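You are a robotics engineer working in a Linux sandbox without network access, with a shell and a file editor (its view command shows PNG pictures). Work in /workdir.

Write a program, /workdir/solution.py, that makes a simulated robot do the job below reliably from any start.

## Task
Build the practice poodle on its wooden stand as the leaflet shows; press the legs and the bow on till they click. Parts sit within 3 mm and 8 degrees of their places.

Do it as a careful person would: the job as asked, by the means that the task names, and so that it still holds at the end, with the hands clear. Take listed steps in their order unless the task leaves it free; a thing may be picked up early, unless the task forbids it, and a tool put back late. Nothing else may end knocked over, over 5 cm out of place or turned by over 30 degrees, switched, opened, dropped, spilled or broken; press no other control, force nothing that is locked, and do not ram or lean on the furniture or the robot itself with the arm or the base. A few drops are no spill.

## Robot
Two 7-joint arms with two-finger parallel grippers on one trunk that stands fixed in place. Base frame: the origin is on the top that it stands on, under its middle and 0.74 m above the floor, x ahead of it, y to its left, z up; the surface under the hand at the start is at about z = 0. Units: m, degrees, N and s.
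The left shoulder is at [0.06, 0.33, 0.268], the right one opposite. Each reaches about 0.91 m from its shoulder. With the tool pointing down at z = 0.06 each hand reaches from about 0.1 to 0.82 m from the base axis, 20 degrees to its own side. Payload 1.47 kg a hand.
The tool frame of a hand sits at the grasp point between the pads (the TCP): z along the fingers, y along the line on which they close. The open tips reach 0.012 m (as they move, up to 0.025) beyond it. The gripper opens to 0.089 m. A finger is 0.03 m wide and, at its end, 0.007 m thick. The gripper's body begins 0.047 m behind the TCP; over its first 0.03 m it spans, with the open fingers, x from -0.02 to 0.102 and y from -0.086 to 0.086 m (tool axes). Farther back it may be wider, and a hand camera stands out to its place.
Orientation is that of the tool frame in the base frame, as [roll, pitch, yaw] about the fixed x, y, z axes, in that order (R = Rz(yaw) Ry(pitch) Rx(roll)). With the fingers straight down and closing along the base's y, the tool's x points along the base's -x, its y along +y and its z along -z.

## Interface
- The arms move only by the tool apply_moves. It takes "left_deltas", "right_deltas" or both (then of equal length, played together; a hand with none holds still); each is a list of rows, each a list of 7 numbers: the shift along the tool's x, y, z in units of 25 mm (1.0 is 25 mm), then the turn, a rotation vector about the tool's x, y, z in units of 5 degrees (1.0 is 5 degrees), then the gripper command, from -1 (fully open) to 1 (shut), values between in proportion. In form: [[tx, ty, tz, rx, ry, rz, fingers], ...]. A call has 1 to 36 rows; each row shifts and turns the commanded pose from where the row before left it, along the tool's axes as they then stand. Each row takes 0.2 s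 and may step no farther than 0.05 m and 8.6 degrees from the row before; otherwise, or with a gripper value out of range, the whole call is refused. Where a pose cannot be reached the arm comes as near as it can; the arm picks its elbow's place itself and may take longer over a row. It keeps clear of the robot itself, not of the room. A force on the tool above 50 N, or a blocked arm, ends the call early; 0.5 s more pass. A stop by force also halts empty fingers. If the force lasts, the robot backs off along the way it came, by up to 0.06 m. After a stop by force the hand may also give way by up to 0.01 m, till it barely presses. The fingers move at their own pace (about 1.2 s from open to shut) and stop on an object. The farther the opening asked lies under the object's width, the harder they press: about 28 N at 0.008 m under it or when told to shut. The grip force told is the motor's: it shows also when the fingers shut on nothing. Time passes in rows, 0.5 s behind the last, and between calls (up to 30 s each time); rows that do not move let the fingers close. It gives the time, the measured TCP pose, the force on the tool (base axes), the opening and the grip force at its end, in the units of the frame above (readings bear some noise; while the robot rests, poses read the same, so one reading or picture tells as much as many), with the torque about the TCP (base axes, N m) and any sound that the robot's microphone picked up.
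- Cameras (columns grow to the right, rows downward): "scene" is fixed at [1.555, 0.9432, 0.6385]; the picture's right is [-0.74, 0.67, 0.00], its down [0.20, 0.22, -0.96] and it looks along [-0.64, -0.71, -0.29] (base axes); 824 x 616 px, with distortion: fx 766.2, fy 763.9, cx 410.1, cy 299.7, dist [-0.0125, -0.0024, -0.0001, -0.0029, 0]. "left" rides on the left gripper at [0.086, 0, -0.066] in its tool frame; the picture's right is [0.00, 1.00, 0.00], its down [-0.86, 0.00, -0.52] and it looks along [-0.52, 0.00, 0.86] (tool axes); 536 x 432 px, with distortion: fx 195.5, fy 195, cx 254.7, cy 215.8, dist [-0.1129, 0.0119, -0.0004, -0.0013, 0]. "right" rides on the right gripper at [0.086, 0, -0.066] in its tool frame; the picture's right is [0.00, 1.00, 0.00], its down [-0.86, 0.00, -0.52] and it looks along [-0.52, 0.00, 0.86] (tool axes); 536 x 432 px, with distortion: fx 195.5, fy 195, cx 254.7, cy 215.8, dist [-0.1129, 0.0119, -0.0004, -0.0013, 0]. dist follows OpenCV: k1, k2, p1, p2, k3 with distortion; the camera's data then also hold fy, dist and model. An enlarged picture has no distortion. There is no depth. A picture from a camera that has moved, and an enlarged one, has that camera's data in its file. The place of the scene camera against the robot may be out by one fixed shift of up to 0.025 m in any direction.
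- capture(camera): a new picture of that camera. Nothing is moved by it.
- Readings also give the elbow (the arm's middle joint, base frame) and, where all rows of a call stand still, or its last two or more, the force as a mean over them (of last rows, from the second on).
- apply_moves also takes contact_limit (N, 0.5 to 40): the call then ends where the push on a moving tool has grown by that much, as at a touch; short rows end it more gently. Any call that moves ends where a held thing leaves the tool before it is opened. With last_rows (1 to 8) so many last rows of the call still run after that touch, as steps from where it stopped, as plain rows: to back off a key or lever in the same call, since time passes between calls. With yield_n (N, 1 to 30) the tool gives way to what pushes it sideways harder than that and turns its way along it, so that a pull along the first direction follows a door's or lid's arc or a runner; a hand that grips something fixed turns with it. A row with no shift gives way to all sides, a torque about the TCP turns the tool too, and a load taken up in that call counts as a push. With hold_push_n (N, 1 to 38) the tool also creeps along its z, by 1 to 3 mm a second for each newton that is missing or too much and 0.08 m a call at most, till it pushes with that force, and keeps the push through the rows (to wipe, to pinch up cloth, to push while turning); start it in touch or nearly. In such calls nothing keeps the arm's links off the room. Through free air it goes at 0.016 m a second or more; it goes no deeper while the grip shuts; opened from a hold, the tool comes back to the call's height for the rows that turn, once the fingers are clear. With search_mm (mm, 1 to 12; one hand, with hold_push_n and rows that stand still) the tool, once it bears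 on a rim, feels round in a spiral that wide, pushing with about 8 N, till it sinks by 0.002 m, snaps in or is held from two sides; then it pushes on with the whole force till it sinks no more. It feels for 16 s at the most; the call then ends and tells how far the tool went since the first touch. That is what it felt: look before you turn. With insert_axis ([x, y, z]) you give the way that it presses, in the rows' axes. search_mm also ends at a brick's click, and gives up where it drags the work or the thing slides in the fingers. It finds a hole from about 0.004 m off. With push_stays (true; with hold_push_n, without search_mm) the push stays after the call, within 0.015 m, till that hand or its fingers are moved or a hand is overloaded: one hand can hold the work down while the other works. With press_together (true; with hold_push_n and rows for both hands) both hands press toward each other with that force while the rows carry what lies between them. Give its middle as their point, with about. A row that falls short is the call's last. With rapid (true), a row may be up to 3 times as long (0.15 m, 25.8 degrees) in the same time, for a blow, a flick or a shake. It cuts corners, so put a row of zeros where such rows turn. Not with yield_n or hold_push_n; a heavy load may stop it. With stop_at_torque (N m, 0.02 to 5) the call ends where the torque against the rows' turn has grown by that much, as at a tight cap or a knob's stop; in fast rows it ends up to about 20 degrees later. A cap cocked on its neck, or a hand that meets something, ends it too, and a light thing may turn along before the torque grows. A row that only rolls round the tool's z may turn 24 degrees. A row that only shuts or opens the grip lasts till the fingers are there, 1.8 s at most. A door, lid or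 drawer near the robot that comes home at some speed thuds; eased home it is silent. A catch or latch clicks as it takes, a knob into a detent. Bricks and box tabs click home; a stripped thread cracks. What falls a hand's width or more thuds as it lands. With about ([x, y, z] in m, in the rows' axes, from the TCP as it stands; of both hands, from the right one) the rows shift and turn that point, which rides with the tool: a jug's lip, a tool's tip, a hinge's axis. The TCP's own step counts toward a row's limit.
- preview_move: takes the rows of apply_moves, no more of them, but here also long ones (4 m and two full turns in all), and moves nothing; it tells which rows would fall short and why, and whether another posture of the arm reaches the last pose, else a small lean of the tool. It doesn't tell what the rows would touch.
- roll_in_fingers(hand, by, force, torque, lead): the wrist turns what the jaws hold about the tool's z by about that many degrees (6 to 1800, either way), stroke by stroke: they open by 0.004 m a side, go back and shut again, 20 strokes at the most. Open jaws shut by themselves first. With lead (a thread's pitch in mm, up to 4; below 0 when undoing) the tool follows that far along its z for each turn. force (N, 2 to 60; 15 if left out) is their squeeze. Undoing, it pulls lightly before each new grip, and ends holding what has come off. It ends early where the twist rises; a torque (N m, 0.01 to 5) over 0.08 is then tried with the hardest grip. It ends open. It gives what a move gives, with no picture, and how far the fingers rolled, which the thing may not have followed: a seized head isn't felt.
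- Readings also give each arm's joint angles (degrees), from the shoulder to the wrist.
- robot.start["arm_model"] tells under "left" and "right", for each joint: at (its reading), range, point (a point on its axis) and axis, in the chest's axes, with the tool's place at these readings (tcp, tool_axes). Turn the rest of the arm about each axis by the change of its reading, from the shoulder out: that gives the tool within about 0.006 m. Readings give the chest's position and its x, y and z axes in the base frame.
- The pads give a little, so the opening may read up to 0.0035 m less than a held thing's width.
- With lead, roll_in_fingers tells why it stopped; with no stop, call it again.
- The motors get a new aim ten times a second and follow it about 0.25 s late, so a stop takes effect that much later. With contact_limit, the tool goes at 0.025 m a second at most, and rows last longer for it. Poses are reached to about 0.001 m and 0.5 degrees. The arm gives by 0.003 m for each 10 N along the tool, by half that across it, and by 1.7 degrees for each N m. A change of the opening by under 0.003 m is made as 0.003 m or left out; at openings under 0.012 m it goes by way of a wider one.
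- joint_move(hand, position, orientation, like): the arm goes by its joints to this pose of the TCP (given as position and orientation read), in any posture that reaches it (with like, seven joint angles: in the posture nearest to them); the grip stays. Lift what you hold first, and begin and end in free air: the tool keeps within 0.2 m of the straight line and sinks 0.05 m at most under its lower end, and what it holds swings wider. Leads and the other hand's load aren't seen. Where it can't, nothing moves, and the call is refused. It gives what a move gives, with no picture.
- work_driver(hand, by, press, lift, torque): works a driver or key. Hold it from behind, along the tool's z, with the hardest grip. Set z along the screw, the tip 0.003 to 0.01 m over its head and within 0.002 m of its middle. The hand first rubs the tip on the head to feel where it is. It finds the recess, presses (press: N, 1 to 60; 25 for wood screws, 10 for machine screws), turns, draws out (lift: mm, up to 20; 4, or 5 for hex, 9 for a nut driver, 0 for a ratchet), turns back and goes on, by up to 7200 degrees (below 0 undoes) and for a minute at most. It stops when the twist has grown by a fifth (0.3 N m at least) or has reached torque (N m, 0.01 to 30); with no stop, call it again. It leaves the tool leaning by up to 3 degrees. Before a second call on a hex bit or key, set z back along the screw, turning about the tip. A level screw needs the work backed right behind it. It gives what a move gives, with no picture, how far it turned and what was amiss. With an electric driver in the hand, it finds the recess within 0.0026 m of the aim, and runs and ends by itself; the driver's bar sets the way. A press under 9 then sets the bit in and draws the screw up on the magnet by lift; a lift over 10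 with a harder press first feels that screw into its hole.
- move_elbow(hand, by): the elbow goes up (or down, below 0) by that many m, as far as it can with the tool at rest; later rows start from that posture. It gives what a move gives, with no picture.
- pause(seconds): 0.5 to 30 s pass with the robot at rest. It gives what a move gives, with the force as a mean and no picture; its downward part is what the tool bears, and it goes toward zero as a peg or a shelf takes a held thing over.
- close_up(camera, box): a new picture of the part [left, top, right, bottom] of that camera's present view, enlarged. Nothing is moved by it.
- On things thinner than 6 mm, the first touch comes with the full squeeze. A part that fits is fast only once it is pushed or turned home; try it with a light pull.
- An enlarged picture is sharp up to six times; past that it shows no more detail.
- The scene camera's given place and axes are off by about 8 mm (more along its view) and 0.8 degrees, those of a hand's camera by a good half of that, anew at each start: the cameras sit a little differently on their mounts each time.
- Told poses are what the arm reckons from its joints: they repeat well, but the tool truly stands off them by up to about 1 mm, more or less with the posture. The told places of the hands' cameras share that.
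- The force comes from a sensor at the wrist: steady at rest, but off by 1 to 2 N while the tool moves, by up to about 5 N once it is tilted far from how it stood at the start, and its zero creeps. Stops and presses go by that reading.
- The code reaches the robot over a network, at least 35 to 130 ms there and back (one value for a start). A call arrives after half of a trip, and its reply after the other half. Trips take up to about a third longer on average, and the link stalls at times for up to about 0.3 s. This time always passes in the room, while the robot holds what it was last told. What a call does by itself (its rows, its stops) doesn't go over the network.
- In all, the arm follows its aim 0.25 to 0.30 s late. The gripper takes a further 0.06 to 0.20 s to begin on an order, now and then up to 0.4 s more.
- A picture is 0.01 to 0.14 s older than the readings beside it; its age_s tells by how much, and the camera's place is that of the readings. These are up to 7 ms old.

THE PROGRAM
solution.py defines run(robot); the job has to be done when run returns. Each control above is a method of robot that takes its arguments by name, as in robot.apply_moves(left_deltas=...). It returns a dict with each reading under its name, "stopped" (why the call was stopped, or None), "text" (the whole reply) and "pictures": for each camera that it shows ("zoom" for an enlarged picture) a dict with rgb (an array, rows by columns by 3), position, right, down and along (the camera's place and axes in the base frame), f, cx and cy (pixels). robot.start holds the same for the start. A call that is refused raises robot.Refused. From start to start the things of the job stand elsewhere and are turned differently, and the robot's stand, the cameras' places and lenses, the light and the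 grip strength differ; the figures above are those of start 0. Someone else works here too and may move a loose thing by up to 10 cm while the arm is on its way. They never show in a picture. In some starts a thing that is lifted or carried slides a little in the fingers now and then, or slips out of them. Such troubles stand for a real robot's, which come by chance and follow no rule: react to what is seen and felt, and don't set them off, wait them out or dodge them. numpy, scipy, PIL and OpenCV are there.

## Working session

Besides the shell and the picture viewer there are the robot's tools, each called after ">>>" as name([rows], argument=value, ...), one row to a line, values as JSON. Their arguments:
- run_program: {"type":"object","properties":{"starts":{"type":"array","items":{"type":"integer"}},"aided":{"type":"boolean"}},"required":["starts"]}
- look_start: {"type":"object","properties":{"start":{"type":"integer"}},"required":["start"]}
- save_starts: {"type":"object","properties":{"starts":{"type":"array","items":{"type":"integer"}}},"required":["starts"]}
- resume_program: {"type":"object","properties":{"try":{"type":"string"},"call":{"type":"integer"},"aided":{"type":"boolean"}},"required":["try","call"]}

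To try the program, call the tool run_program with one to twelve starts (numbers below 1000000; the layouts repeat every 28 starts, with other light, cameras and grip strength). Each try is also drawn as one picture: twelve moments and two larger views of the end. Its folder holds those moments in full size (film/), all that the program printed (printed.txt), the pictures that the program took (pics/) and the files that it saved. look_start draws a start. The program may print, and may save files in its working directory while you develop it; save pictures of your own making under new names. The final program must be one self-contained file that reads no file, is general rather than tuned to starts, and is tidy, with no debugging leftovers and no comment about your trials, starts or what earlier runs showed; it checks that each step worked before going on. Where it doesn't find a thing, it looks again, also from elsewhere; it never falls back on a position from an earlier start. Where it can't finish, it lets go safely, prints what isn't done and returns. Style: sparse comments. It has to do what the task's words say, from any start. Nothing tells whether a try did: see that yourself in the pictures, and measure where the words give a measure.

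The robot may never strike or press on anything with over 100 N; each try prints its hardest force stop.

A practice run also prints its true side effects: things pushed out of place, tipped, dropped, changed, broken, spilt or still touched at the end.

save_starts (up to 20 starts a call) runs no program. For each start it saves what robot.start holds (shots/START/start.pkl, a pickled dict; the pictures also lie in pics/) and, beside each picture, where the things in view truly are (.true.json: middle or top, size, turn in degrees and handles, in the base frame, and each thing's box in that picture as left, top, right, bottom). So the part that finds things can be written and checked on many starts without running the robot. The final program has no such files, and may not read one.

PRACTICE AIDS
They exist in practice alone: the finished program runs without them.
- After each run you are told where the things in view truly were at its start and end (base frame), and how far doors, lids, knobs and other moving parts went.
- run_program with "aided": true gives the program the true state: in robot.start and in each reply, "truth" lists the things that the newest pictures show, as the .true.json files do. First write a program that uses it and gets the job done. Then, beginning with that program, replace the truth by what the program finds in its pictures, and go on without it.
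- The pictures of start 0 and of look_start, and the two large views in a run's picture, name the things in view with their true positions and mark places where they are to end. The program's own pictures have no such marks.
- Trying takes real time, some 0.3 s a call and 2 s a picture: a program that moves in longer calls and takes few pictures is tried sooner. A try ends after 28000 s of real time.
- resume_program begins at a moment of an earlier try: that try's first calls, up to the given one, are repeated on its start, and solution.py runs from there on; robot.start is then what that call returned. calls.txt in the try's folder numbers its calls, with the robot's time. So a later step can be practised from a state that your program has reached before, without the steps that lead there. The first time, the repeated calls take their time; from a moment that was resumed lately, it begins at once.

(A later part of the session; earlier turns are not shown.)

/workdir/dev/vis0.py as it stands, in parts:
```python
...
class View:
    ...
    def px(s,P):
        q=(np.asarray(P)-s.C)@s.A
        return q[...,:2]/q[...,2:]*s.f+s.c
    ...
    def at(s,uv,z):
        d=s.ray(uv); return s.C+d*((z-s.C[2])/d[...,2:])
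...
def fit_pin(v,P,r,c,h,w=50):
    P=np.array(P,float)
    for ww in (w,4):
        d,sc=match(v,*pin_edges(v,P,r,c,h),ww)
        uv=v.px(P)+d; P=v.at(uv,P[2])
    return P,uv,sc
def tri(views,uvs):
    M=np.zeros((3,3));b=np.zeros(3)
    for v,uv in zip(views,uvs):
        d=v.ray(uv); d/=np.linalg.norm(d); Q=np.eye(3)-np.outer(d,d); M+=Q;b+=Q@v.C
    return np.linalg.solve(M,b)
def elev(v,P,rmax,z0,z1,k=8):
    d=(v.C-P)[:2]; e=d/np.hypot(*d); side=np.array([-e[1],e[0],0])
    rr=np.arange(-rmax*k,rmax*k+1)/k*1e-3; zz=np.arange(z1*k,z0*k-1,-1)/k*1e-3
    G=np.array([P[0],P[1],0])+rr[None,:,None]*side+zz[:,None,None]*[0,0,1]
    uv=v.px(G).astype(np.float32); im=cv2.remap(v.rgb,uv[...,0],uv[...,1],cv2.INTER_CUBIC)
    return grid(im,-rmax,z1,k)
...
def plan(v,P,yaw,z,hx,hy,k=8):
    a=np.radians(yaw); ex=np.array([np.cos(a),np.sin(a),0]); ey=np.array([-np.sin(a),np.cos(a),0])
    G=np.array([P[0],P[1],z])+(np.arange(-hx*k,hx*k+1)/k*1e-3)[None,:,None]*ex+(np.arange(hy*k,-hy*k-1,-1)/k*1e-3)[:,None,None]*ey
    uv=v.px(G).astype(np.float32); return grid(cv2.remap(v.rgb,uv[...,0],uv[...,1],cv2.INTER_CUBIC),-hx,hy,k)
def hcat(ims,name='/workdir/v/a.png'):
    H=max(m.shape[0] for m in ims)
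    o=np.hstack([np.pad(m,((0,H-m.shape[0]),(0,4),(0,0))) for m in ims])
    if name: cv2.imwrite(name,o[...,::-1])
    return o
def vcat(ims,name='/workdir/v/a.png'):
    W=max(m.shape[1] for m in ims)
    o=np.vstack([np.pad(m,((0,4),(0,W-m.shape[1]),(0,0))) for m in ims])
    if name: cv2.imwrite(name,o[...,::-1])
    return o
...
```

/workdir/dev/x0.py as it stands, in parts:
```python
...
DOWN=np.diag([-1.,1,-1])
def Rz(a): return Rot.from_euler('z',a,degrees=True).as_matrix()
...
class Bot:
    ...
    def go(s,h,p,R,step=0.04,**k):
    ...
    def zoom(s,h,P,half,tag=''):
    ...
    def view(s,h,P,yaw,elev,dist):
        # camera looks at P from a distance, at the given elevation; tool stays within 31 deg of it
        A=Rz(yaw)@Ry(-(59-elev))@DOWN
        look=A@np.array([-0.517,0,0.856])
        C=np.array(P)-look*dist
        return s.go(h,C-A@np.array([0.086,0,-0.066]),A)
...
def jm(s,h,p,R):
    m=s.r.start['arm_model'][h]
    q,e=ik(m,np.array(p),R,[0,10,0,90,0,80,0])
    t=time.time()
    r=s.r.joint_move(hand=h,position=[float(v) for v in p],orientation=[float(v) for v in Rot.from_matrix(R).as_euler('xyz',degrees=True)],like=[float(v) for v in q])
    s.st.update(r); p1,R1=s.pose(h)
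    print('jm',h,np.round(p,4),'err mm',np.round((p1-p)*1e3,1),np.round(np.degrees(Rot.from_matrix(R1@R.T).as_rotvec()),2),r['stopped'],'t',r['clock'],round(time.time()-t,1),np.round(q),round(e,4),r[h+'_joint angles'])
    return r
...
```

View /workdir/v/a.png

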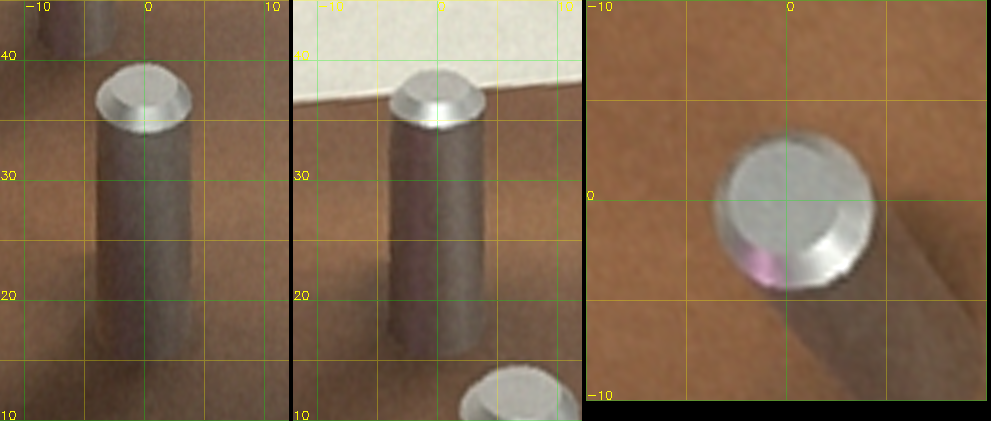

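```bash
cd /workdir; cat > /tmp/b.py <<'E'
import sys; sys.path.insert(0,'/workdir/dev')
from vis0 import *
np.set_printoptions(precision=2,suppress=True,linewidth=150)
L=pickle.load(open('/workdir/runs/005_start4/log.pkl','rb')); cal=np.load('/workdir/dev/cal4.npy')
V=[View(z,cal) for z in L]
def T(pairs,r=None,c=0.001,h=0.008):
    vs=[V[i] for i,_ in pairs]; uv=[np.array(u,float) for _,u in pairs]
    P=tri(vs,uv)
    if r:
        for it in range(2):
            uv=[fit_pin(v,v.at(u,P[2]),r,c,h,5)[1] for v,u in zip(vs,uv)]; P=tri(vs,uv)
    print(P*1e3,[np.round(v.px(P)-u,1) for v,u in zip(vs,uv)]); return P
# indices: 8 leg,9 legtop,10 legfoot,11 body,12,13,14 top,15,16,17 rear view,18 tail
h1=T([(12,(218,246)),(15,(196,143)),(17,(204,171))],0.0025,0.0008)
h2=T([(12,(202,310)),(15,(191,288)),(17,(320,171))],0.0025,0.0008)
tp=T([(12,(353,289)),(15,(351,220)),(17,(262,92))],0.0025,0.0008)
nk=T([(13,(249,388)),(16,(238,226))])
tl=T([(9,(57,316)),(14,(15,22)),(17,(80,337))],0.0025,0.0008)
B=np.array([0.388,-0.271,0]); ex=(nk-tp); ex[2]=0; ex/=np.linalg.norm(ex); ey=np.array([-ex[1],ex[0],0]); yaw=np.degrees(np.arctan2(ex[1],ex[0])); print(yaw)
for P in (h1,h2,tp,nk): print(np.array([(P-B)@ex,(P-B)@ey,P[2]])*1e3)
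a=hcat([elev(V[11],B,95,-10,130,6)],None)
b=hcat([plan(V[14],B,yaw,0.045,90,35,6)],None)
vcat([a,b])
np.save('/tmp/pts.npy',np.array([h1,h2,tp,nk,tl]))
hcat([elev(V[12],h1,16,55,95,10),elev(V[12],tp,14,55,95,10),elev(V[13],nk,22,60,130,8),plan(V[16],nk,yaw,nk[2],14,14,14),elev(V[9],tl,10,-2,65,8)],'/workdir/v/b.png')
E
python3 /tmp/b.py
```

```text
[ 402.39 -309.6    77.17] [array([1.7, 1.3]), array([-2.7,  1.3]), array([-1.4, -1.1])]
[ 371.4  -308.88   77.39] [array([2.2, 1.3]), array([-3.3, -0.3]), array([-0.2, -1. ])]
[ 385.67 -342.12   79.3 ] [array([1.7, 1.1]), array([-2.5, -0.7]), array([ 0.4, -0.8])]
[ 388.75 -219.05  122.53] [array([ 1. , -0.2]), array([-1.2, -0.1])]
[ 465.54 -172.69   58.55] [array([ 0.2, -1.6]), array([0.6, 0.1]), array([0.2, 1.3])]
88.56899232770259
[-38.23 -15.35  77.17]
[-38.28  15.65  77.39]
[-71.16   0.55  79.3 ]
[ 51.96   0.55 122.53]
```

View /workdir/v/a.png

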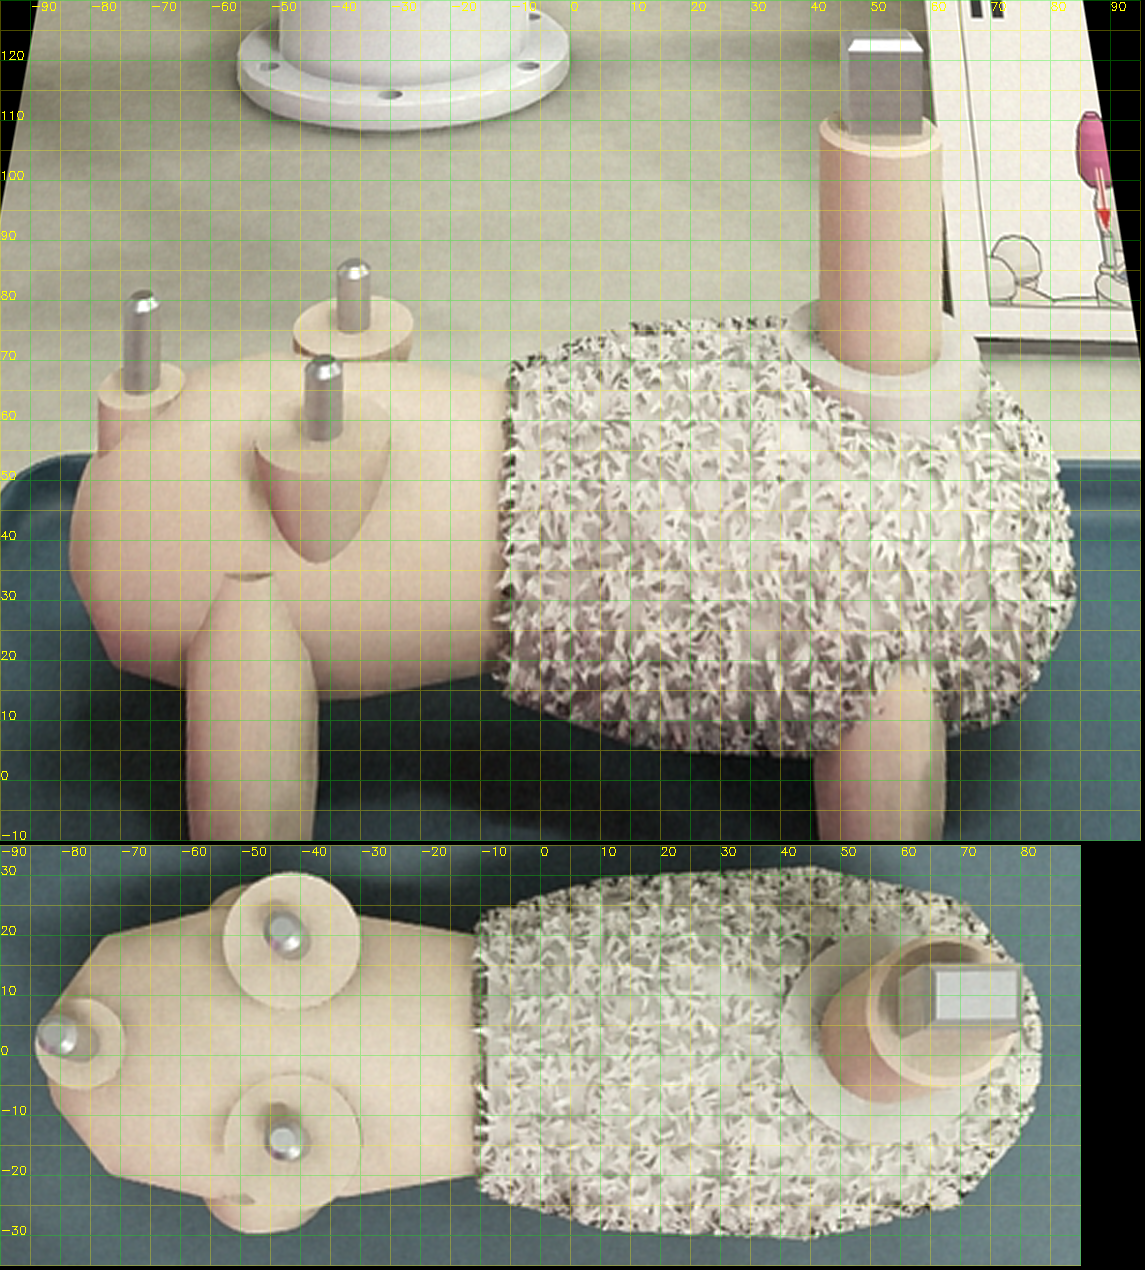

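View /workdir/v/b.png

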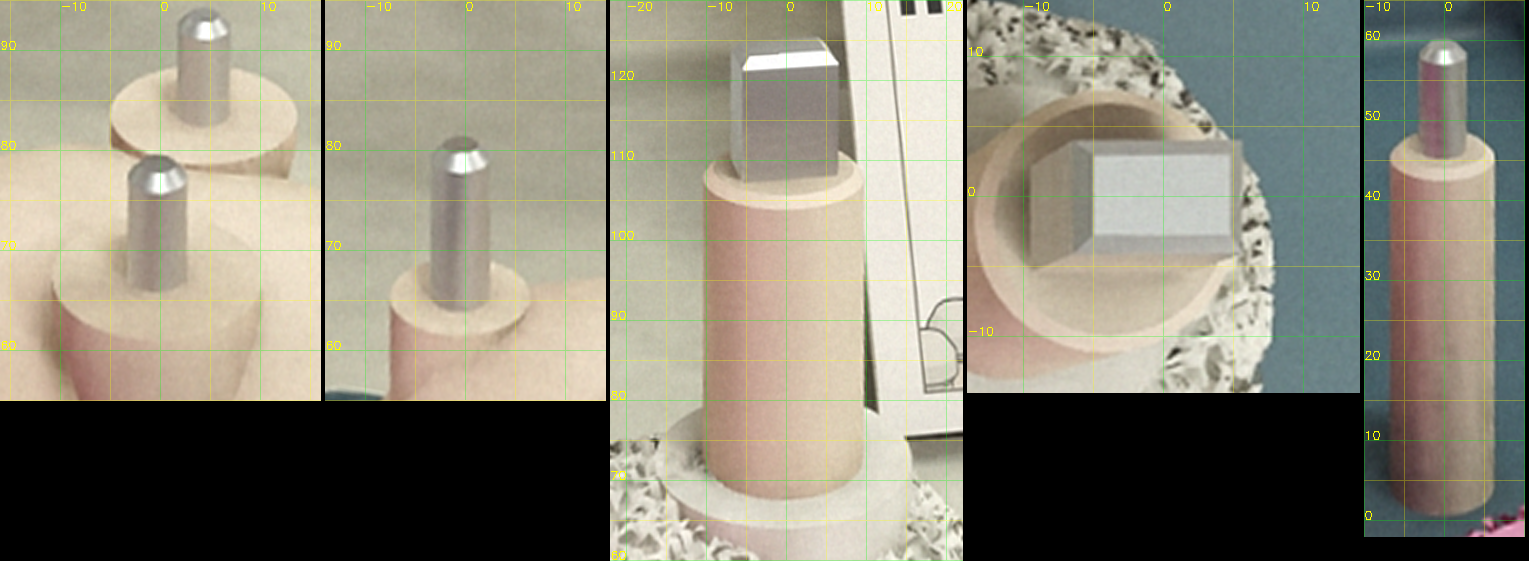

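```bash
cd /workdir; python3 - <<'E'
import pickle,cv2,numpy as np,json
for i in range(28):
    s=pickle.load(open(f'/workdir/shots/{i}/start.pkl','rb')); o=[]
    for c in ('left','right','scene'):
        g=cv2.cvtColor(s['pictures'][c]['rgb'],cv2.COLOR_RGB2GRAY).astype(np.float32)
        a=np.abs(cv2.Sobel(g,cv2.CV_32F,1,0,ksize=1)); b=np.abs(cv2.Sobel(cv2.GaussianBlur(g,(0,0),1.5),cv2.CV_32F,1,0,ksize=1))
        m=b>np.percentile(b,98)
        o.append((round(float(a[m].mean()/b[m].mean()),2),int(g.mean()),round(float(np.median(np.abs(g-cv2.blur(g,(3,3))))),1),s['pictures'][c]['f']))
    print(i,o)
E
python3 - <<'E'
import pickle,cv2,numpy as np
ims=[]
for i in range(0,28):
    s=pickle.load(open(f'/workdir/shots/{i}/start.pkl','rb'))
    ims.append(cv2.resize(s['pictures']['left' if i%2 else 'right']['rgb'][:330],None,fx=.6,fy=.6,interpolation=cv2.INTER_AREA))
ims+= [ims[0]*0]*2
cv2.imwrite('/workdir/v/a.png',np.vstack([np.hstack(ims[i:i+5]) for i in range(0,30,5)])[...,::-1])
E
```

```text
0 [(1.61, 115, 1.6, 195.5), (1.54, 127, 1.0, 195.5), (1.72, 117, 1.3, 766.2)]
1 [(1.62, 116, 1.7, 195.5), (1.46, 146, 0.8, 195.5), (1.63, 127, 1.2, 731.9)]
2 [(1.6, 143, 0.9, 195.5), (1.63, 147, 0.7, 195.5), (1.74, 124, 1.0, 732.6)]
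3 [(1.78, 136, 1.4, 195.5), (1.51, 132, 0.7, 195.5), (1.66, 113, 0.9, 542.3)]
4 [(1.41, 131, 0.7, 195.5), (1.62, 144, 1.3, 195.5), (1.64, 119, 1.0, 768.1)]
5 [(1.68, 144, 0.7, 195.5), (1.48, 131, 0.7, 195.5), (1.7, 127, 1.6, 836.5)]
6 [(1.62, 117, 0.7, 195.5), (1.43, 141, 1.1, 195.5), (1.6, 137, 1.6, 836.5)]
7 [(1.7, 128, 0.9, 195.5), (1.68, 115, 1.2, 195.5), (1.64, 111, 0.9, 533.8)]
8 [(1.45, 119, 1.4, 195.5), (1.58, 124, 1.0, 195.5), (1.68, 130, 0.9, 733.1)]
9 [(1.56, 134, 0.7, 195.5), (1.78, 130, 0.9, 195.5), (1.71, 133, 0.8, 576.2)]
10 [(1.57, 149, 0.9, 195.5), (1.44, 140, 1.3, 195.5), (1.66, 129, 1.2, 693.4)]
11 [(1.57, 117, 1.6, 195.5), (1.61, 120, 0.9, 195.5), (1.57, 118, 1.4, 757.3)]
12 [(1.6, 118, 0.7, 195.5), (1.72, 123, 0.8, 195.5), (1.74, 112, 0.9, 796.6)]
13 [(1.58, 114, 1.1, 195.5), (1.67, 130, 1.0, 195.5), (1.57, 123, 0.6, 478.5)]
14 [(1.45, 128, 1.2, 195.5), (1.53, 104, 1.1, 195.5), (1.74, 103, 0.9, 751.4)]
15 [(1.52, 141, 0.8, 195.5), (1.56, 137, 0.8, 195.5), (1.69, 122, 0.8, 701.1)]
16 [(1.53, 117, 0.6, 195.5), (1.65, 132, 0.9, 195.5), (1.79, 129, 0.9, 740.3)]
17 [(1.62, 158, 1.4, 195.5), (1.64, 157, 1.3, 195.5), (1.7, 127, 0.8, 533.5)]
18 [(1.64, 134, 0.8, 195.5), (1.71, 112, 1.4, 195.5), (1.74, 113, 0.7, 503.1)]
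19 [(1.53, 157, 0.7, 195.5), (1.59, 124, 1.6, 195.5), (1.77, 147, 1.7, 601.8)]
20 [(1.73, 133, 1.4, 195.5), (1.49, 131, 0.8, 195.5), (1.72, 135, 1.2, 501.4)]
21 [(1.47, 121, 0.8, 195.5), (1.48, 136, 0.8, 195.5), (1.71, 128, 0.7, 481.3)]
22 [(1.53, 142, 1.3, 195.5), (1.5, 134, 0.9, 195.5), (1.72, 119, 0.9, 608.8)]
23 [(1.48, 141, 0.8, 195.5), (1.55, 140, 0.7, 195.5), (1.57, 126, 0.7, 482.9)]
24 [(1.56, 127, 0.8, 195.5), (1.61, 129, 1.2, 195.5), (1.61, 118, 0.8, 654.0)]
25 [(1.56, 123, 0.9, 195.5), (1.46, 115, 0.6, 195.5), (1.62, 108, 0.8, 565.3)]
26 [(1.59, 125, 1.2, 195.5), (1.71, 130, 1.1, 195.5), (1.74, 114, 0.9, 836.5)]
27 [(1.5, 129, 1.3, 195.5), (1.71, 136, 0.8, 195.5), (1.67, 138, 0.7, 775.6)]
```

View /workdir/v/a.png

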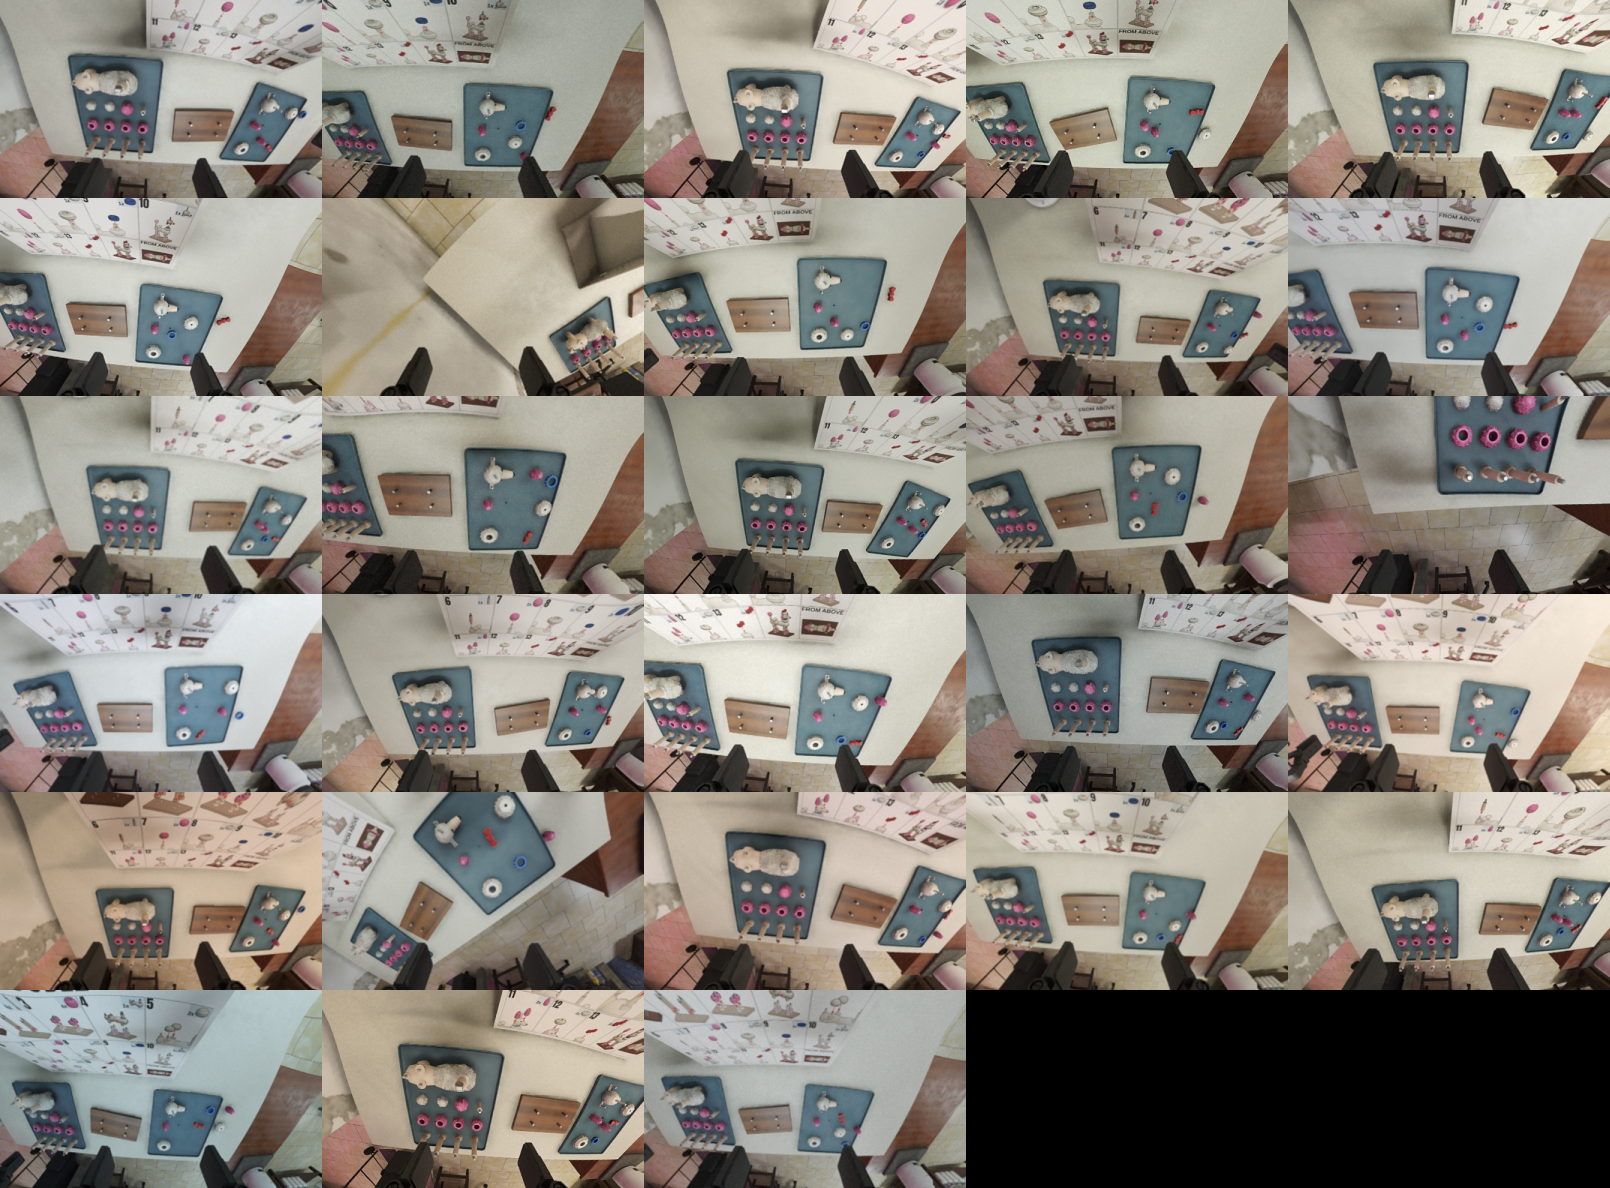

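```bash
cd /workdir; python3 - <<'E'
import pickle,cv2,numpy as np,json
s=pickle.load(open(f'/workdir/shots/7/start.pkl','rb')); c=s['pictures']['left']; I=c['rgb'].astype(float)
m=(I[...,0]>2.2*I[...,1])&(I[...,0]>2.0*I[...,2]); m[:130]=0; m[200:]=0; m[:,:380]=0; m[:,440:]=0
y,x=np.nonzero(m); K=np.array([[c['f'],0,c['cx']],[0,c['fy'],c['cy']],[0,0,1]])
u=cv2.undistortPoints(np.c_[x,y].astype(float)[:,None],K,np.array(c['dist']))[:,0]
d=np.c_[u,np.ones(len(u))]@np.array([c['right'],c['down'],c['along']]); P=c['position']+d*((0.008-c['position'][2])/d[:,2:])
print(P.mean(0),np.linalg.svd(P-P.mean(0))[2][0])
for t in json.load(open('/workdir/shots/7/pics/000_scene.true.json'))['things']: print(t['name'],t['centre'],t['yaw'])
E
cat dev/x0.py > solution.py; cat >> solution.py <<'E'
def run(robot):
    b=Bot(robot)
    T={}
    for t in robot.start['truth']: T.setdefault(t['name'],[]).append(np.array(t['centre']))
    R=Rz(-180)@DOWN
    S=np.array([0.486,0.092,0.038])
    b.jm('right',[0.4,-0.3,0.3],R)
    b.jm('left',S+[0,0,0.12],R)
    # small steps
    for ax,seq in ((1,[1]*8+[-1]*8),(0,[1]*8+[-1]*8),(2,[1]*5+[-1]*5)):
        for sgn in seq:
            row=[0.]*6+[-1]; row[ax]=sgn*0.25/25
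            r=robot.apply_moves(left_deltas=[row]); b.st.update(r)
            print('step',ax,sgn,r['left_position'],r['left_orientation'],r['left_joint angles'])
    for yaw in (-180,-90,-20,-270):
        b.go('left',S+[0,0,0.10],Rz(yaw)@DOWN); b.zoom('left',S,80,'cal')
    b.go('left',S+[-0.086,0,0.10],R); b.zoom('left',S,80,'cal')
    b.view('left',S,-180,35,0.2); b.zoom('left',S,70,'cal')
    b.go('left',[0.45,0.3,0.2],R)
    items=[('head',T['poodle head'][0]),('ear',max(T['poodle ear'],key=lambda p:p[0])),('ruff',T['neck ruff'][0]),('collar',T['poodle collar'][0]),('topknot',T['topknot'][0]),('bow',np.array([0.415,0.53,0.008]))]
    for n,P in items:
        b.go('left',[P[0]-0.086,P[1],P[2]+0.10],R); b.zoom('left',P,55,n+'top')
        b.view('left',P,-180,38,0.19 if n=='head' else 0.17); b.zoom('left',P,60 if n=='head' else 45,n+'side')
        if n in('head','bow'):
            b.go('left',[P[0],P[1],0.2],R)
            b.view('left',P,-90,38,0.19); b.zoom('left',P,55,n+'front')
            b.go('left',[P[0],P[1],0.2],Rz(-90)@DOWN)
        if n=='bow':
            b.go('left',[P[0],P[1],0.2],R);b.go('left',[P[0],P[1],0.2],Rz(-270)@DOWN)
            b.view('left',P,-270,38,0.17); b.zoom('left',P,55,n+'back')
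        b.go('left',[P[0],P[1],0.18],R)
    b.jm('left',[0.35,0.45,0.3],R)
    b.jm('right',S+[0,0,0.12],R)
    for yaw in (-180,-90,-20,-270):
        b.go('right',S+[0,0,0.10],Rz(yaw)@DOWN); b.zoom('right',S,80,'cal')
    b.go('right',S+[-0.086,0,0.10],R); b.zoom('right',S,80,'cal')
    b.view('right',S,-180,35,0.2); b.zoom('right',S,70,'cal')
    A=max(T['ankle pompom'],key=lambda p:p[1])
    items=[('leg',A+[0.055,0,0.04]),('ankle',A),('ball',T['tail pompom'][0]),('rosette',T['hip rosette'][0]),('body',T['poodle body'][0])]
    for n,P in items:
        b.go('right',[P[0]-0.086,P[1],0.17],R); b.zoom('right',P,90 if n=='body' else 50,n+'top')
        for yaw in (-180,-90) if n in('ankle','leg','body') else (-180,):
            b.go('right',[P[0],P[1],0.22],Rz(yaw)@DOWN)
            b.view('right',P,yaw,42,0.23 if n in('leg','body') else 0.25 if yaw==-180 else 0.17); b.zoom('right',P,70 if n=='body' else 50,n+'side')
        b.go('right',[P[0],P[1],0.22],R)
E
```

```text
[0.41207679 0.52599634 0.008     ] [ 9.79211959e-01  2.02839689e-01 -9.65872835e-17]
poodle stand [0.486, 0.092, 0.019] 91.0
ankle pompom [0.553, -0.272, 0.018] 94.0
ankle pompom [0.549, -0.217, 0.018] 94.0
ankle pompom [0.545, -0.162, 0.018] 94.0
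ankle pompom [0.541, -0.107, 0.018] 94.0
poodle body [0.408, -0.217, 0.064] 94.0
hip rosette [0.49, -0.276, 0.014] 94.0
hip rosette [0.486, -0.217, 0.014] 94.0
poodle tail [0.476, -0.112, 0.032] 94.0
tail pompom [0.482, -0.162, 0.02] 94.0
neck ruff [0.562, 0.295, 0.016] 92.0
poodle collar [0.525, 0.462, 0.01] 130.0
poodle head [0.372, 0.304, 0.041] 92.0
poodle ear [0.452, 0.281, 0.025] 92.0
poodle ear [0.503, 0.341, 0.025] -16.0
topknot [0.56, 0.4, 0.015] 178.0
```

>>> run_program(starts=[7], aided=true)

```text
start 7: the program crashed; ended at 57 s after 59 calls; force stops 0; side effects: poodle leaflet is still touched; picture: runs/006_start7/film.png
truly, at the start (base frame, m): poodle stand middle [0.486, 0.092, 0.019], turned 91.0 degrees; ankle pompom middle [0.553, -0.272, 0.018], turned 94.0 degrees; ankle pompom middle [0.549, -0.217, 0.018], turned 94.0 degrees; ankle pompom middle [0.545, -0.162, 0.018], turned 94.0 degrees; ankle pompom middle [0.541, -0.107, 0.018], turned 94.0 degrees; poodle body middle [0.408, -0.217, 0.064], turned 94.0 degrees; hip rosette middle [0.49, -0.276, 0.014], turned 94.0 degrees; hip rosette middle [0.486, -0.217, 0.014], turned 94.0 degrees; poodle tail middle [0.476, -0.112, 0.032], turned 94.0 degrees; tail pompom middle [0.482, -0.162, 0.02], turned 94.0 degrees; neck ruff middle [0.562, 0.295, 0.016], turned 92.0 degrees; poodle collar middle [0.525, 0.462, 0.01], turned 130.0 degrees; poodle head middle [0.372, 0.304, 0.041], turned 92.0 degrees; poodle ear middle [0.452, 0.281, 0.025], turned 92.0 degrees; poodle ear middle [0.503, 0.341, 0.025], turned -16.0 degrees; topknot middle [0.56, 0.4, 0.015], turned 178.0 degrees
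truly, at the end (base frame, m): poodle stand middle [0.486, 0.092, 0.019], turned 91.0 degrees; ankle pompom middle [0.553, -0.272, 0.018], turned 94.0 degrees; ankle pompom middle [0.549, -0.217, 0.018], turned 94.0 degrees; ankle pompom middle [0.545, -0.162, 0.018], turned 94.0 degrees; ankle pompom middle [0.541, -0.107, 0.018], turned 94.0 degrees; poodle body middle [0.408, -0.217, 0.064], turned 94.0 degrees; hip rosette middle [0.49, -0.276, 0.014], turned 94.0 degrees; hip rosette middle [0.486, -0.217, 0.014], turned 94.0 degrees; poodle tail middle [0.476, -0.112, 0.032], turned 94.0 degrees; tail pompom middle [0.482, -0.162, 0.02], turned 94.0 degrees; neck ruff middle [0.562, 0.295, 0.016], turned 92.0 degrees; poodle collar middle [0.525, 0.462, 0.01], turned 130.0 degrees; poodle head middle [0.372, 0.304, 0.041], turned 92.0 degrees; poodle ear middle [0.452, 0.281, 0.025], turned 92.0 degrees; poodle ear middle [0.503, 0.341, 0.025], turned -16.0 degrees; topknot middle [0.56, 0.4, 0.015], turned 178.0 degrees
, -8.6, 120.8, 1.7, 49.5, 118.1]
zoom cal 3.22 times;  630.4 267.5 258.6 [ 0.0855  0.0005 -0.0665] [-0.5162  0.0013  0.8565] [ 3.0e-04  1.0e+00 -1.4e-03] 0.7
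go left [0.486 0.092 0.138] err mm [-0.8  0.  -0.3] [-0.07 -0.19  0.4 ] None F [0.0, 0.1, -0.1] pics [] t 50.3 2.0 [85.6, 18.0, -59.5, 120.5, 19.7, 51.7, 175.4]
zoom cal 3.23 times;  630.9 266.2 258.6 [ 0.0853  0.0004 -0.0662] [-0.5178  0.0019  0.8556] [ 7.0e-04  1.0e+00 -1.8e-03] 0.4
go left [0.486 0.092 0.138] err mm [0.2 0.2 0.2] [  0.1   -0.22 -76.3 ] None F [-0.3, -0.1, -0.1] pics [] t 52.8 1.8 [97.2, 86.1, -104.9, 114.2, 80.3, 101.7, 175.2]
zoom cal 3.22 times;  630.0 267.3 262.7 [ 0.0855  0.0004 -0.066 ] [-0.5176  0.0016  0.8556] [ 4.0e-04  1.0e+00 -1.6e-03] 0.7
go left [0.4   0.092 0.138] err mm [85.2 -0.5 -0.2] [ 2.900e-01  4.000e-02 -1.653e+02] None F [-0.3, 0.0, 0.1] pics [] t 54.5 1.6 [94.0, 96.7, -111.1, 114.1, 87.5, 111.8, 175.3]
zoom cal 3.23 times;  630.9 266.2 258.2 [ 0.0856  0.0006 -0.0659] [-0.518   0.      0.8554] [-7.e-04  1.e+00 -3.e-04] 0.4
go left [0.5447 0.092  0.127 ] err mm [-59.5  -0.8  10.9] [ -34.14   -4.4  -162.  ] None F [-0.3, 0.0, 0.0] pics [] t 55.4 0.9 [94.0, 96.6, -111.1, 114.1, 87.5, 111.8, 175.3]
zoom cal 3.72 times;  726.8 265.1 264.1 [ 0.0855  0.0006 -0.0661] [-0.5176  0.      0.8556] [-5.e-04  1.e+00 -2.e-04] 0.4
go left [0.45 0.3  0.2 ] err mm [  35.2 -208.7  -62. ] [ 2.900e-01  4.000e-02 -1.653e+02] None F [-0.3, 0.0, 0.0] pics [] t 56.3 0.9 [94.0, 96.6, -111.1, 114.1, 87.5, 111.8, 175.3]
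go left [0.286 0.304 0.141] err mm [ 199.2 -212.7   -3.1] [ 2.900e-01  4.000e-02 -1.653e+02] None F [-0.2, 0.1, -0.1] pics [] t 57.1 0.9 [94.0, 96.6, -111.1, 114.1, 87.5, 111.8, 175.3]
Traceback (most recent call last):
  File "solution.py", line 100, in run
    b.go('left',[P[0]-0.086,P[1],P[2]+0.10],R); b.zoom('left',P,55,n+'top')
                                                ~~~~~~^^^^^^^^^^^^^^^^^^^^^
  File "solution.py", line 38, in zoom
    r=s.r.close_up(camera=h,box=[u-half,v-half*0.8,u+half,v+half*0.8])
Refused: 545.2213826474359 is not a number from 0 to 536
```

```bash
cd /workdir; head -52 runs/006_start7/printed.txt | grep -v ^zoom | cut -c1-200
```

```text
jm right [ 0.4 -0.3  0.3] err mm [ 0.1  0.3 -0.2] [-0.  -0.2 -0.1] None t 3.9 2.8 [  5. -27.   0. 131.  -0.  76.   5.] 0.0 [3.9, -27.0, 0.9, 130.8, 0.5, 76.1, 4.7]
jm left [0.486 0.092 0.158] err mm [0.3 0.2 0.1] [-0.   0.1 -0. ] None t 8.3 3.4 [ 29.   8.   0. 119.  -0.  53.  29.] 0.0 [31.4, 8.0, -2.4, 119.2, 0.5, 52.8, 28.8]
step 1 1 [0.4859, 0.0914, 0.1581] [180.0, 0.1, -0.1] [31.5, 8.1, -2.3, 119.2, 0.4, 52.8, 28.8]
step 1 1 [0.486, 0.0916, 0.158] [180.0, 0.1, -0.1] [31.5, 8.1, -2.3, 119.2, 0.5, 52.8, 28.8]
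step 1 1 [0.486, 0.0916, 0.158] [180.0, 0.1, -0.1] [31.5, 8.1, -2.3, 119.2, 0.5, 52.8, 28.8]
step 1 1 [0.486, 0.0916, 0.158] [180.0, 0.1, -0.1] [31.5, 8.1, -2.3, 119.2, 0.5, 52.8, 28.8]
step 1 1 [0.486, 0.0916, 0.158] [180.0, 0.1, -0.1] [31.5, 8.1, -2.3, 119.2, 0.5, 52.8, 28.8]
step 1 1 [0.486, 0.0916, 0.158] [180.0, 0.1, -0.1] [31.5, 8.1, -2.3, 119.2, 0.5, 52.8, 28.8]
step 1 1 [0.4856, 0.0903, 0.1581] [180.0, 0.1, -0.1] [31.6, 8.1, -2.3, 119.2, 0.4, 52.8, 29.0]
step 1 1 [0.4856, 0.0904, 0.1581] [180.0, 0.1, -0.1] [31.6, 8.1, -2.3, 119.2, 0.4, 52.8, 28.9]
step 1 -1 [0.4856, 0.0904, 0.1581] [180.0, 0.1, -0.1] [31.6, 8.1, -2.3, 119.2, 0.4, 52.8, 29.0]
step 1 -1 [0.4856, 0.0904, 0.1581] [180.0, 0.1, -0.1] [31.6, 8.1, -2.3, 119.2, 0.4, 52.8, 28.9]
step 1 -1 [0.4856, 0.0904, 0.1581] [180.0, 0.1, -0.1] [31.6, 8.1, -2.3, 119.2, 0.4, 52.8, 29.0]
step 1 -1 [0.486, 0.0917, 0.158] [180.0, 0.1, -0.1] [31.5, 8.1, -2.3, 119.2, 0.5, 52.8, 28.8]
step 1 -1 [0.486, 0.0916, 0.158] [180.0, 0.1, -0.1] [31.5, 8.1, -2.3, 119.2, 0.4, 52.8, 28.8]
step 1 -1 [0.486, 0.0915, 0.158] [180.0, 0.1, -0.1] [31.5, 8.1, -2.3, 119.2, 0.4, 52.8, 28.8]
step 1 -1 [0.486, 0.0915, 0.158] [180.0, 0.1, -0.1] [31.5, 8.1, -2.3, 119.2, 0.4, 52.8, 28.8]
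step 1 -1 [0.486, 0.0915, 0.158] [180.0, 0.1, -0.1] [31.5, 8.1, -2.3, 119.2, 0.4, 52.8, 28.8]
step 0 1 [0.486, 0.0915, 0.158] [180.0, 0.1, -0.1] [31.5, 8.1, -2.3, 119.2, 0.4, 52.8, 28.8]
step 0 1 [0.4864, 0.0923, 0.1582] [180.0, 0.1, -0.1] [31.4, 8.1, -2.4, 119.2, 0.5, 52.8, 28.7]
step 0 1 [0.4864, 0.0921, 0.1582] [180.0, 0.1, -0.1] [31.4, 8.1, -2.4, 119.2, 0.5, 52.8, 28.7]
step 0 1 [0.4864, 0.0921, 0.1582] [180.0, 0.1, -0.1] [31.4, 8.1, -2.4, 119.2, 0.5, 52.8, 28.7]
step 0 1 [0.4872, 0.0916, 0.1581] [180.0, 0.1, -0.1] [31.4, 8.3, -2.4, 119.0, 0.5, 52.9, 28.7]
step 0 1 [0.4872, 0.0916, 0.1581] [180.0, 0.1, -0.1] [31.4, 8.2, -2.4, 119.0, 0.5, 52.9, 28.7]
step 0 1 [0.4872, 0.0916, 0.1581] [180.0, 0.1, -0.1] [31.4, 8.2, -2.4, 119.0, 0.5, 52.9, 28.7]
step 0 1 [0.4872, 0.0916, 0.1581] [180.0, 0.1, -0.1] [31.4, 8.2, -2.4, 119.0, 0.5, 52.9, 28.7]
step 0 -1 [0.4872, 0.0916, 0.1581] [180.0, 0.1, -0.1] [31.4, 8.2, -2.4, 119.0, 0.5, 52.9, 28.7]
step 0 -1 [0.4872, 0.0916, 0.1581] [180.0, 0.1, -0.1] [31.4, 8.2, -2.4, 119.0, 0.5, 52.9, 28.7]
step 0 -1 [0.4872, 0.0916, 0.1581] [180.0, 0.1, -0.1] [31.4, 8.2, -2.4, 119.0, 0.5, 52.9, 28.7]
step 0 -1 [0.4872, 0.0916, 0.1581] [180.0, 0.1, -0.1] [31.4, 8.2, -2.4, 119.0, 0.5, 52.9, 28.7]
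step 0 -1 [0.4863, 0.0921, 0.1581] [180.0, 0.1, -0.1] [31.4, 8.1, -2.3, 119.2, 0.4, 52.8, 28.8]
step 0 -1 [0.4863, 0.0921, 0.1582] [180.0, 0.1, -0.1] [31.4, 8.1, -2.3, 119.2, 0.5, 52.8, 28.7]
step 0 -1 [0.4863, 0.0921, 0.1582] [180.0, 0.1, -0.1] [31.4, 8.1, -2.3, 119.2, 0.5, 52.8, 28.7]
step 0 -1 [0.4863, 0.0921, 0.1582] [180.0, 0.1, -0.1] [31.4, 8.1, -2.3, 119.2, 0.5, 52.8, 28.7]
step 2 1 [0.4863, 0.0921, 0.1582] [180.0, 0.1, -0.1] [31.4, 8.1, -2.3, 119.2, 0.5, 52.8, 28.7]
step 2 1 [0.4863, 0.0921, 0.1582] [180.0, 0.1, -0.1] [31.4, 8.1, -2.3, 119.2, 0.5, 52.8, 28.7]
step 2 1 [0.4863, 0.0921, 0.1582] [180.0, 0.1, -0.1] [31.4, 8.1, -2.3, 119.2, 0.5, 52.8, 28.7]
step 2 1 [0.4863, 0.0922, 0.157] [180.0, 0.1, -0.1] [31.4, 8.2, -2.3, 119.3, 0.5, 52.6, 28.7]
step 2 1 [0.4863, 0.0921, 0.1571] [180.0, 0.1, -0.1] [31.4, 8.2, -2.3, 119.3, 0.5, 52.6, 28.7]
step 2 -1 [0.4863, 0.0922, 0.1571] [180.0, 0.1, -0.1] [31.4, 8.2, -2.3, 119.3, 0.5, 52.6, 28.7]
step 2 -1 [0.4863, 0.0921, 0.1571] [180.0, 0.1, -0.1] [31.4, 8.2, -2.3, 119.3, 0.5, 52.6, 28.7]
step 2 -1 [0.4864, 0.092, 0.1583] [180.0, 0.1, -0.1] [31.4, 8.1, -2.3, 119.2, 0.4, 52.8, 28.7]
step 2 -1 [0.4862, 0.0921, 0.1579] [180.0, 0.1, -0.1] [31.4, 8.1, -2.3, 119.3, 0.5, 52.7, 28.7]
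step 2 -1 [0.4863, 0.092, 0.158] [180.0, 0.1, -0.1] [31.4, 8.1, -2.3, 119.3, 0.5, 52.7, 28.7]
go left [0.486 0.092 0.138] err mm [-0.4  0.2 -0.5] [ 0.   0.1 -0.1] None F [-0.3, 0.0, -0.2] pics [] t 44.2 0.9 [31.3, 9.7, -2.2, 120.7, 0.5, 49.7, 28.7]
go left [0.486 0.092 0.138] err mm [-0.1  0.3 -0.3] [ 0.1 -0.1  0.1] None F [0.0, -0.1, -0.3] pics [] t 47.5 2.6 [37.5, 9.7, -8.6, 120.8, 1.7, 49.5, 118.1]
go left [0.486 0.092 0.138] err mm [-0.8  0.  -0.3] [-0.07 -0.19  0.4 ] None F [0.0, 0.1, -0.1] pics [] t 50.3 2.0 [85.6, 18.0, -59.5, 120.5, 19.7, 51.7, 175.4]
go left [0.486 0.092 0.138] err mm [0.2 0.2 0.2] [  0.1   -0.22 -76.3 ] None F [-0.3, -0.1, -0.1] pics [] t 52.8 1.8 [97.2, 86.1, -104.9, 114.2, 80.3, 101.7, 175.2]
```

```bash
cd /workdir; python3 - <<'E'
s=open('solution.py').read()
a=s.index("    # small steps"); b=s.index("    for yaw in (-180,-90,-20,-270):")
s=s[:a]+s[b:]
s=s.replace("for yaw in (-180,-90,-20,-270):\n        b.go('left'","for yaw in (-90,-180,-270,-345,-270):\n        b.go('left'")
s=s.replace("for yaw in (-180,-90,-20,-270):\n        b.go('right'","for yaw in (-270,-180,-90,-5,-90):\n        b.go('right'")
s=s.replace("box=[u-half,v-half*0.8,u+half,v+half*0.8]","box=[max(0,u-half),max(0,v-half*0.8),min(536,u+half),min(432,v+half*0.8)]")
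open('solution.py','w').write(s)
x=open('dev/x0.py').read().replace("box=[u-half,v-half*0.8,u+half,v+half*0.8]","box=[max(0,u-half),max(0,v-half*0.8),min(536,u+half),min(432,v+half*0.8)]")
open('dev/x0.py','w').write(x)
E
```

```text
(no output)
```

>>> run_program(starts=[7], aided=true)

```text
start 7: the program ran to its end; ended at 164 s after 114 calls; force stops 0; side effects: none; picture: runs/007_start7/film.png
truly, at the start (base frame, m): poodle stand middle [0.486, 0.092, 0.019], turned 91.0 degrees; ankle pompom middle [0.553, -0.272, 0.018], turned 94.0 degrees; ankle pompom middle [0.549, -0.217, 0.018], turned 94.0 degrees; ankle pompom middle [0.545, -0.162, 0.018], turned 94.0 degrees; ankle pompom middle [0.541, -0.107, 0.018], turned 94.0 degrees; poodle body middle [0.408, -0.217, 0.064], turned 94.0 degrees; hip rosette middle [0.49, -0.276, 0.014], turned 94.0 degrees; hip rosette middle [0.486, -0.217, 0.014], turned 94.0 degrees; poodle tail middle [0.476, -0.112, 0.032], turned 94.0 degrees; tail pompom middle [0.482, -0.162, 0.02], turned 94.0 degrees; neck ruff middle [0.562, 0.295, 0.016], turned 92.0 degrees; poodle collar middle [0.525, 0.462, 0.01], turned 130.0 degrees; poodle head middle [0.372, 0.304, 0.041], turned 92.0 degrees; poodle ear middle [0.452, 0.281, 0.025], turned 92.0 degrees; poodle ear middle [0.503, 0.341, 0.025], turned -16.0 degrees; topknot middle [0.56, 0.4, 0.015], turned 178.0 degrees
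truly, at the end (base frame, m): poodle stand middle [0.486, 0.092, 0.019], turned 91.0 degrees; ankle pompom middle [0.553, -0.272, 0.018], turned 94.0 degrees; ankle pompom middle [0.549, -0.217, 0.018], turned 94.0 degrees; ankle pompom middle [0.545, -0.162, 0.018], turned 94.0 degrees; ankle pompom middle [0.541, -0.107, 0.018], turned 94.0 degrees; poodle body middle [0.408, -0.217, 0.064], turned 94.0 degrees; hip rosette middle [0.49, -0.276, 0.014], turned 94.0 degrees; hip rosette middle [0.486, -0.217, 0.014], turned 94.0 degrees; poodle tail middle [0.476, -0.112, 0.032], turned 94.0 degrees; tail pompom middle [0.482, -0.162, 0.02], turned 94.0 degrees; neck ruff middle [0.562, 0.295, 0.016], turned 92.0 degrees; poodle collar middle [0.525, 0.462, 0.01], turned 130.0 degrees; poodle head middle [0.372, 0.304, 0.041], turned 92.0 degrees; poodle ear middle [0.452, 0.281, 0.025], turned 92.0 degrees; poodle ear middle [0.503, 0.341, 0.025], turned -16.0 degrees; topknot middle [0.56, 0.4, 0.015], turned 178.0 degrees
.0671] [-5.152e-01 -5.000e-04  8.571e-01] [1.e-04 1.e+00 7.e-04] 0.5
go right [ 0.482 -0.162  0.22 ] err mm [-0.6  0.7  0.3] [-0.1 -0.1 -0. ] None F [-0.4, -0.1, 0.5] pics [] t 145.1 1.1 [17.1, -2.4, 4.7, 121.0, 0.1, 61.4, 21.8]
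go right [ 0.404 -0.276  0.17 ] err mm [-0.4  0.4 -0.2] [-0.   0.  -0.1] None F [-0.1, 0.1, 0.8] pics [] t 146.8 1.3 [11.4, -19.4, -2.3, 146.6, -1.0, 52.9, 9.9]
zoom rosettetop 4.66 times;  910.9 265.7 782.4 [ 0.0867  0.     -0.0665] [-5.168e-01  4.000e-04  8.561e-01] [7.e-04 1.e+00 0.e+00] 0.4
go right [ 0.49  -0.276  0.22 ] err mm [ 0.5 -0.5  0. ] [-0.1  0.1  0. ] None F [-0.2, 0.0, 0.7] pics [] t 148.3 1.1 [10.7, -6.2, -3.4, 125.1, -0.5, 61.1, 7.6]
go right [ 0.5746 -0.276   0.1429] err mm [0.1 0.2 0. ] [ 0.19 -0.1  -0.06] None F [-0.2, -0.4, 0.2] pics [] t 149.8 1.2 [10.3, 27.4, -6.1, 92.6, 4.4, 77.1, 2.8]
zoom rosetteside 5.29 times;  1034.6 264.5 215.9 [ 0.0868  0.0002 -0.0663] [-0.5172  0.0011  0.8558] [ 1.2e-03  1.0e+00 -4.0e-04] 0.7
go right [ 0.49  -0.276  0.22 ] err mm [0.  0.7 0.1] [ 0.1  0.  -0. ] None F [0.4, 0.1, 0.6] pics [] t 151.3 1.1 [13.2, -6.3, -5.8, 125.2, -0.6, 61.0, 7.7]
go right [ 0.322 -0.217  0.17 ] err mm [-0.5 -1.4 -0.9] [-0. -0. -0.] None F [0.1, 0.1, 0.4] pics [] t 153.2 1.4 [19.1, -34.0, 4.0, 157.4, 2.7, 56.6, 20.8]
zoom bodytop 2.47 times;  483.3 271.8 537.8 [ 0.0868  0.0004 -0.0667] [-0.5172 -0.0011  0.8559] [5.0e-04 1.0e+00 1.7e-03] 0.5
go right [ 0.408 -0.217  0.22 ] err mm [0.3 0.7 1. ] [ 0.1  0.1 -0. ] None F [-0.3, 0.0, 0.3] pics [] t 154.7 1.0 [16.4, -19.4, 1.5, 137.6, 0.7, 61.8, 17.4]
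go right [ 0.4777 -0.217   0.1795] err mm [ 0.3  0.3 -0.7] [-0.  -0.1 -0. ] None F [-0.2, -0.3, 0.7] pics [] t 156.3 1.1 [14.4, 8.9, -1.3, 112.6, 4.1, 75.1, 11.4]
zoom bodyside 3.73 times;  729.7 266.1 213.6 [ 0.0862  0.0005 -0.0667] [-5.162e-01  6.000e-04  8.565e-01] [ 1.e-03  1.e+00 -2.e-04] 0.4
go right [ 0.408 -0.217  0.22 ] err mm [-0.3  0.5  0.4] [-0.3 -0.2  0.3] None F [0.0, 0.2, 0.8] pics [] t 159.6 2.4 [20.1, -19.6, -1.7, 138.0, -1.0, 61.6, -71.3]
go right [ 0.408  -0.1473  0.1795] err mm [ 0.5 -0.1 -0.3] [ 0.  -0.  -0.2] None F [-0.3, -0.2, 0.7] pics [] t 161.0 1.3 [23.6, -3.9, 11.2, 128.9, -14.4, 65.6, -47.8]
zoom bodyside 3.74 times;  730.3 268.1 216.5 [ 0.0867  0.0001 -0.0669] [-5.159e-01  3.000e-04  8.567e-01] [-8.e-04  1.e+00 -7.e-04] 0.4
go right [ 0.408 -0.217  0.22 ] err mm [ 0.  -0.2  0.2] [ 0.   0.2 -0.1] None F [0.1, -0.4, 0.5] pics [] t 164.3 2.3 [11.2, -19.4, 6.2, 137.7, 2.4, 61.9, 16.1]
```

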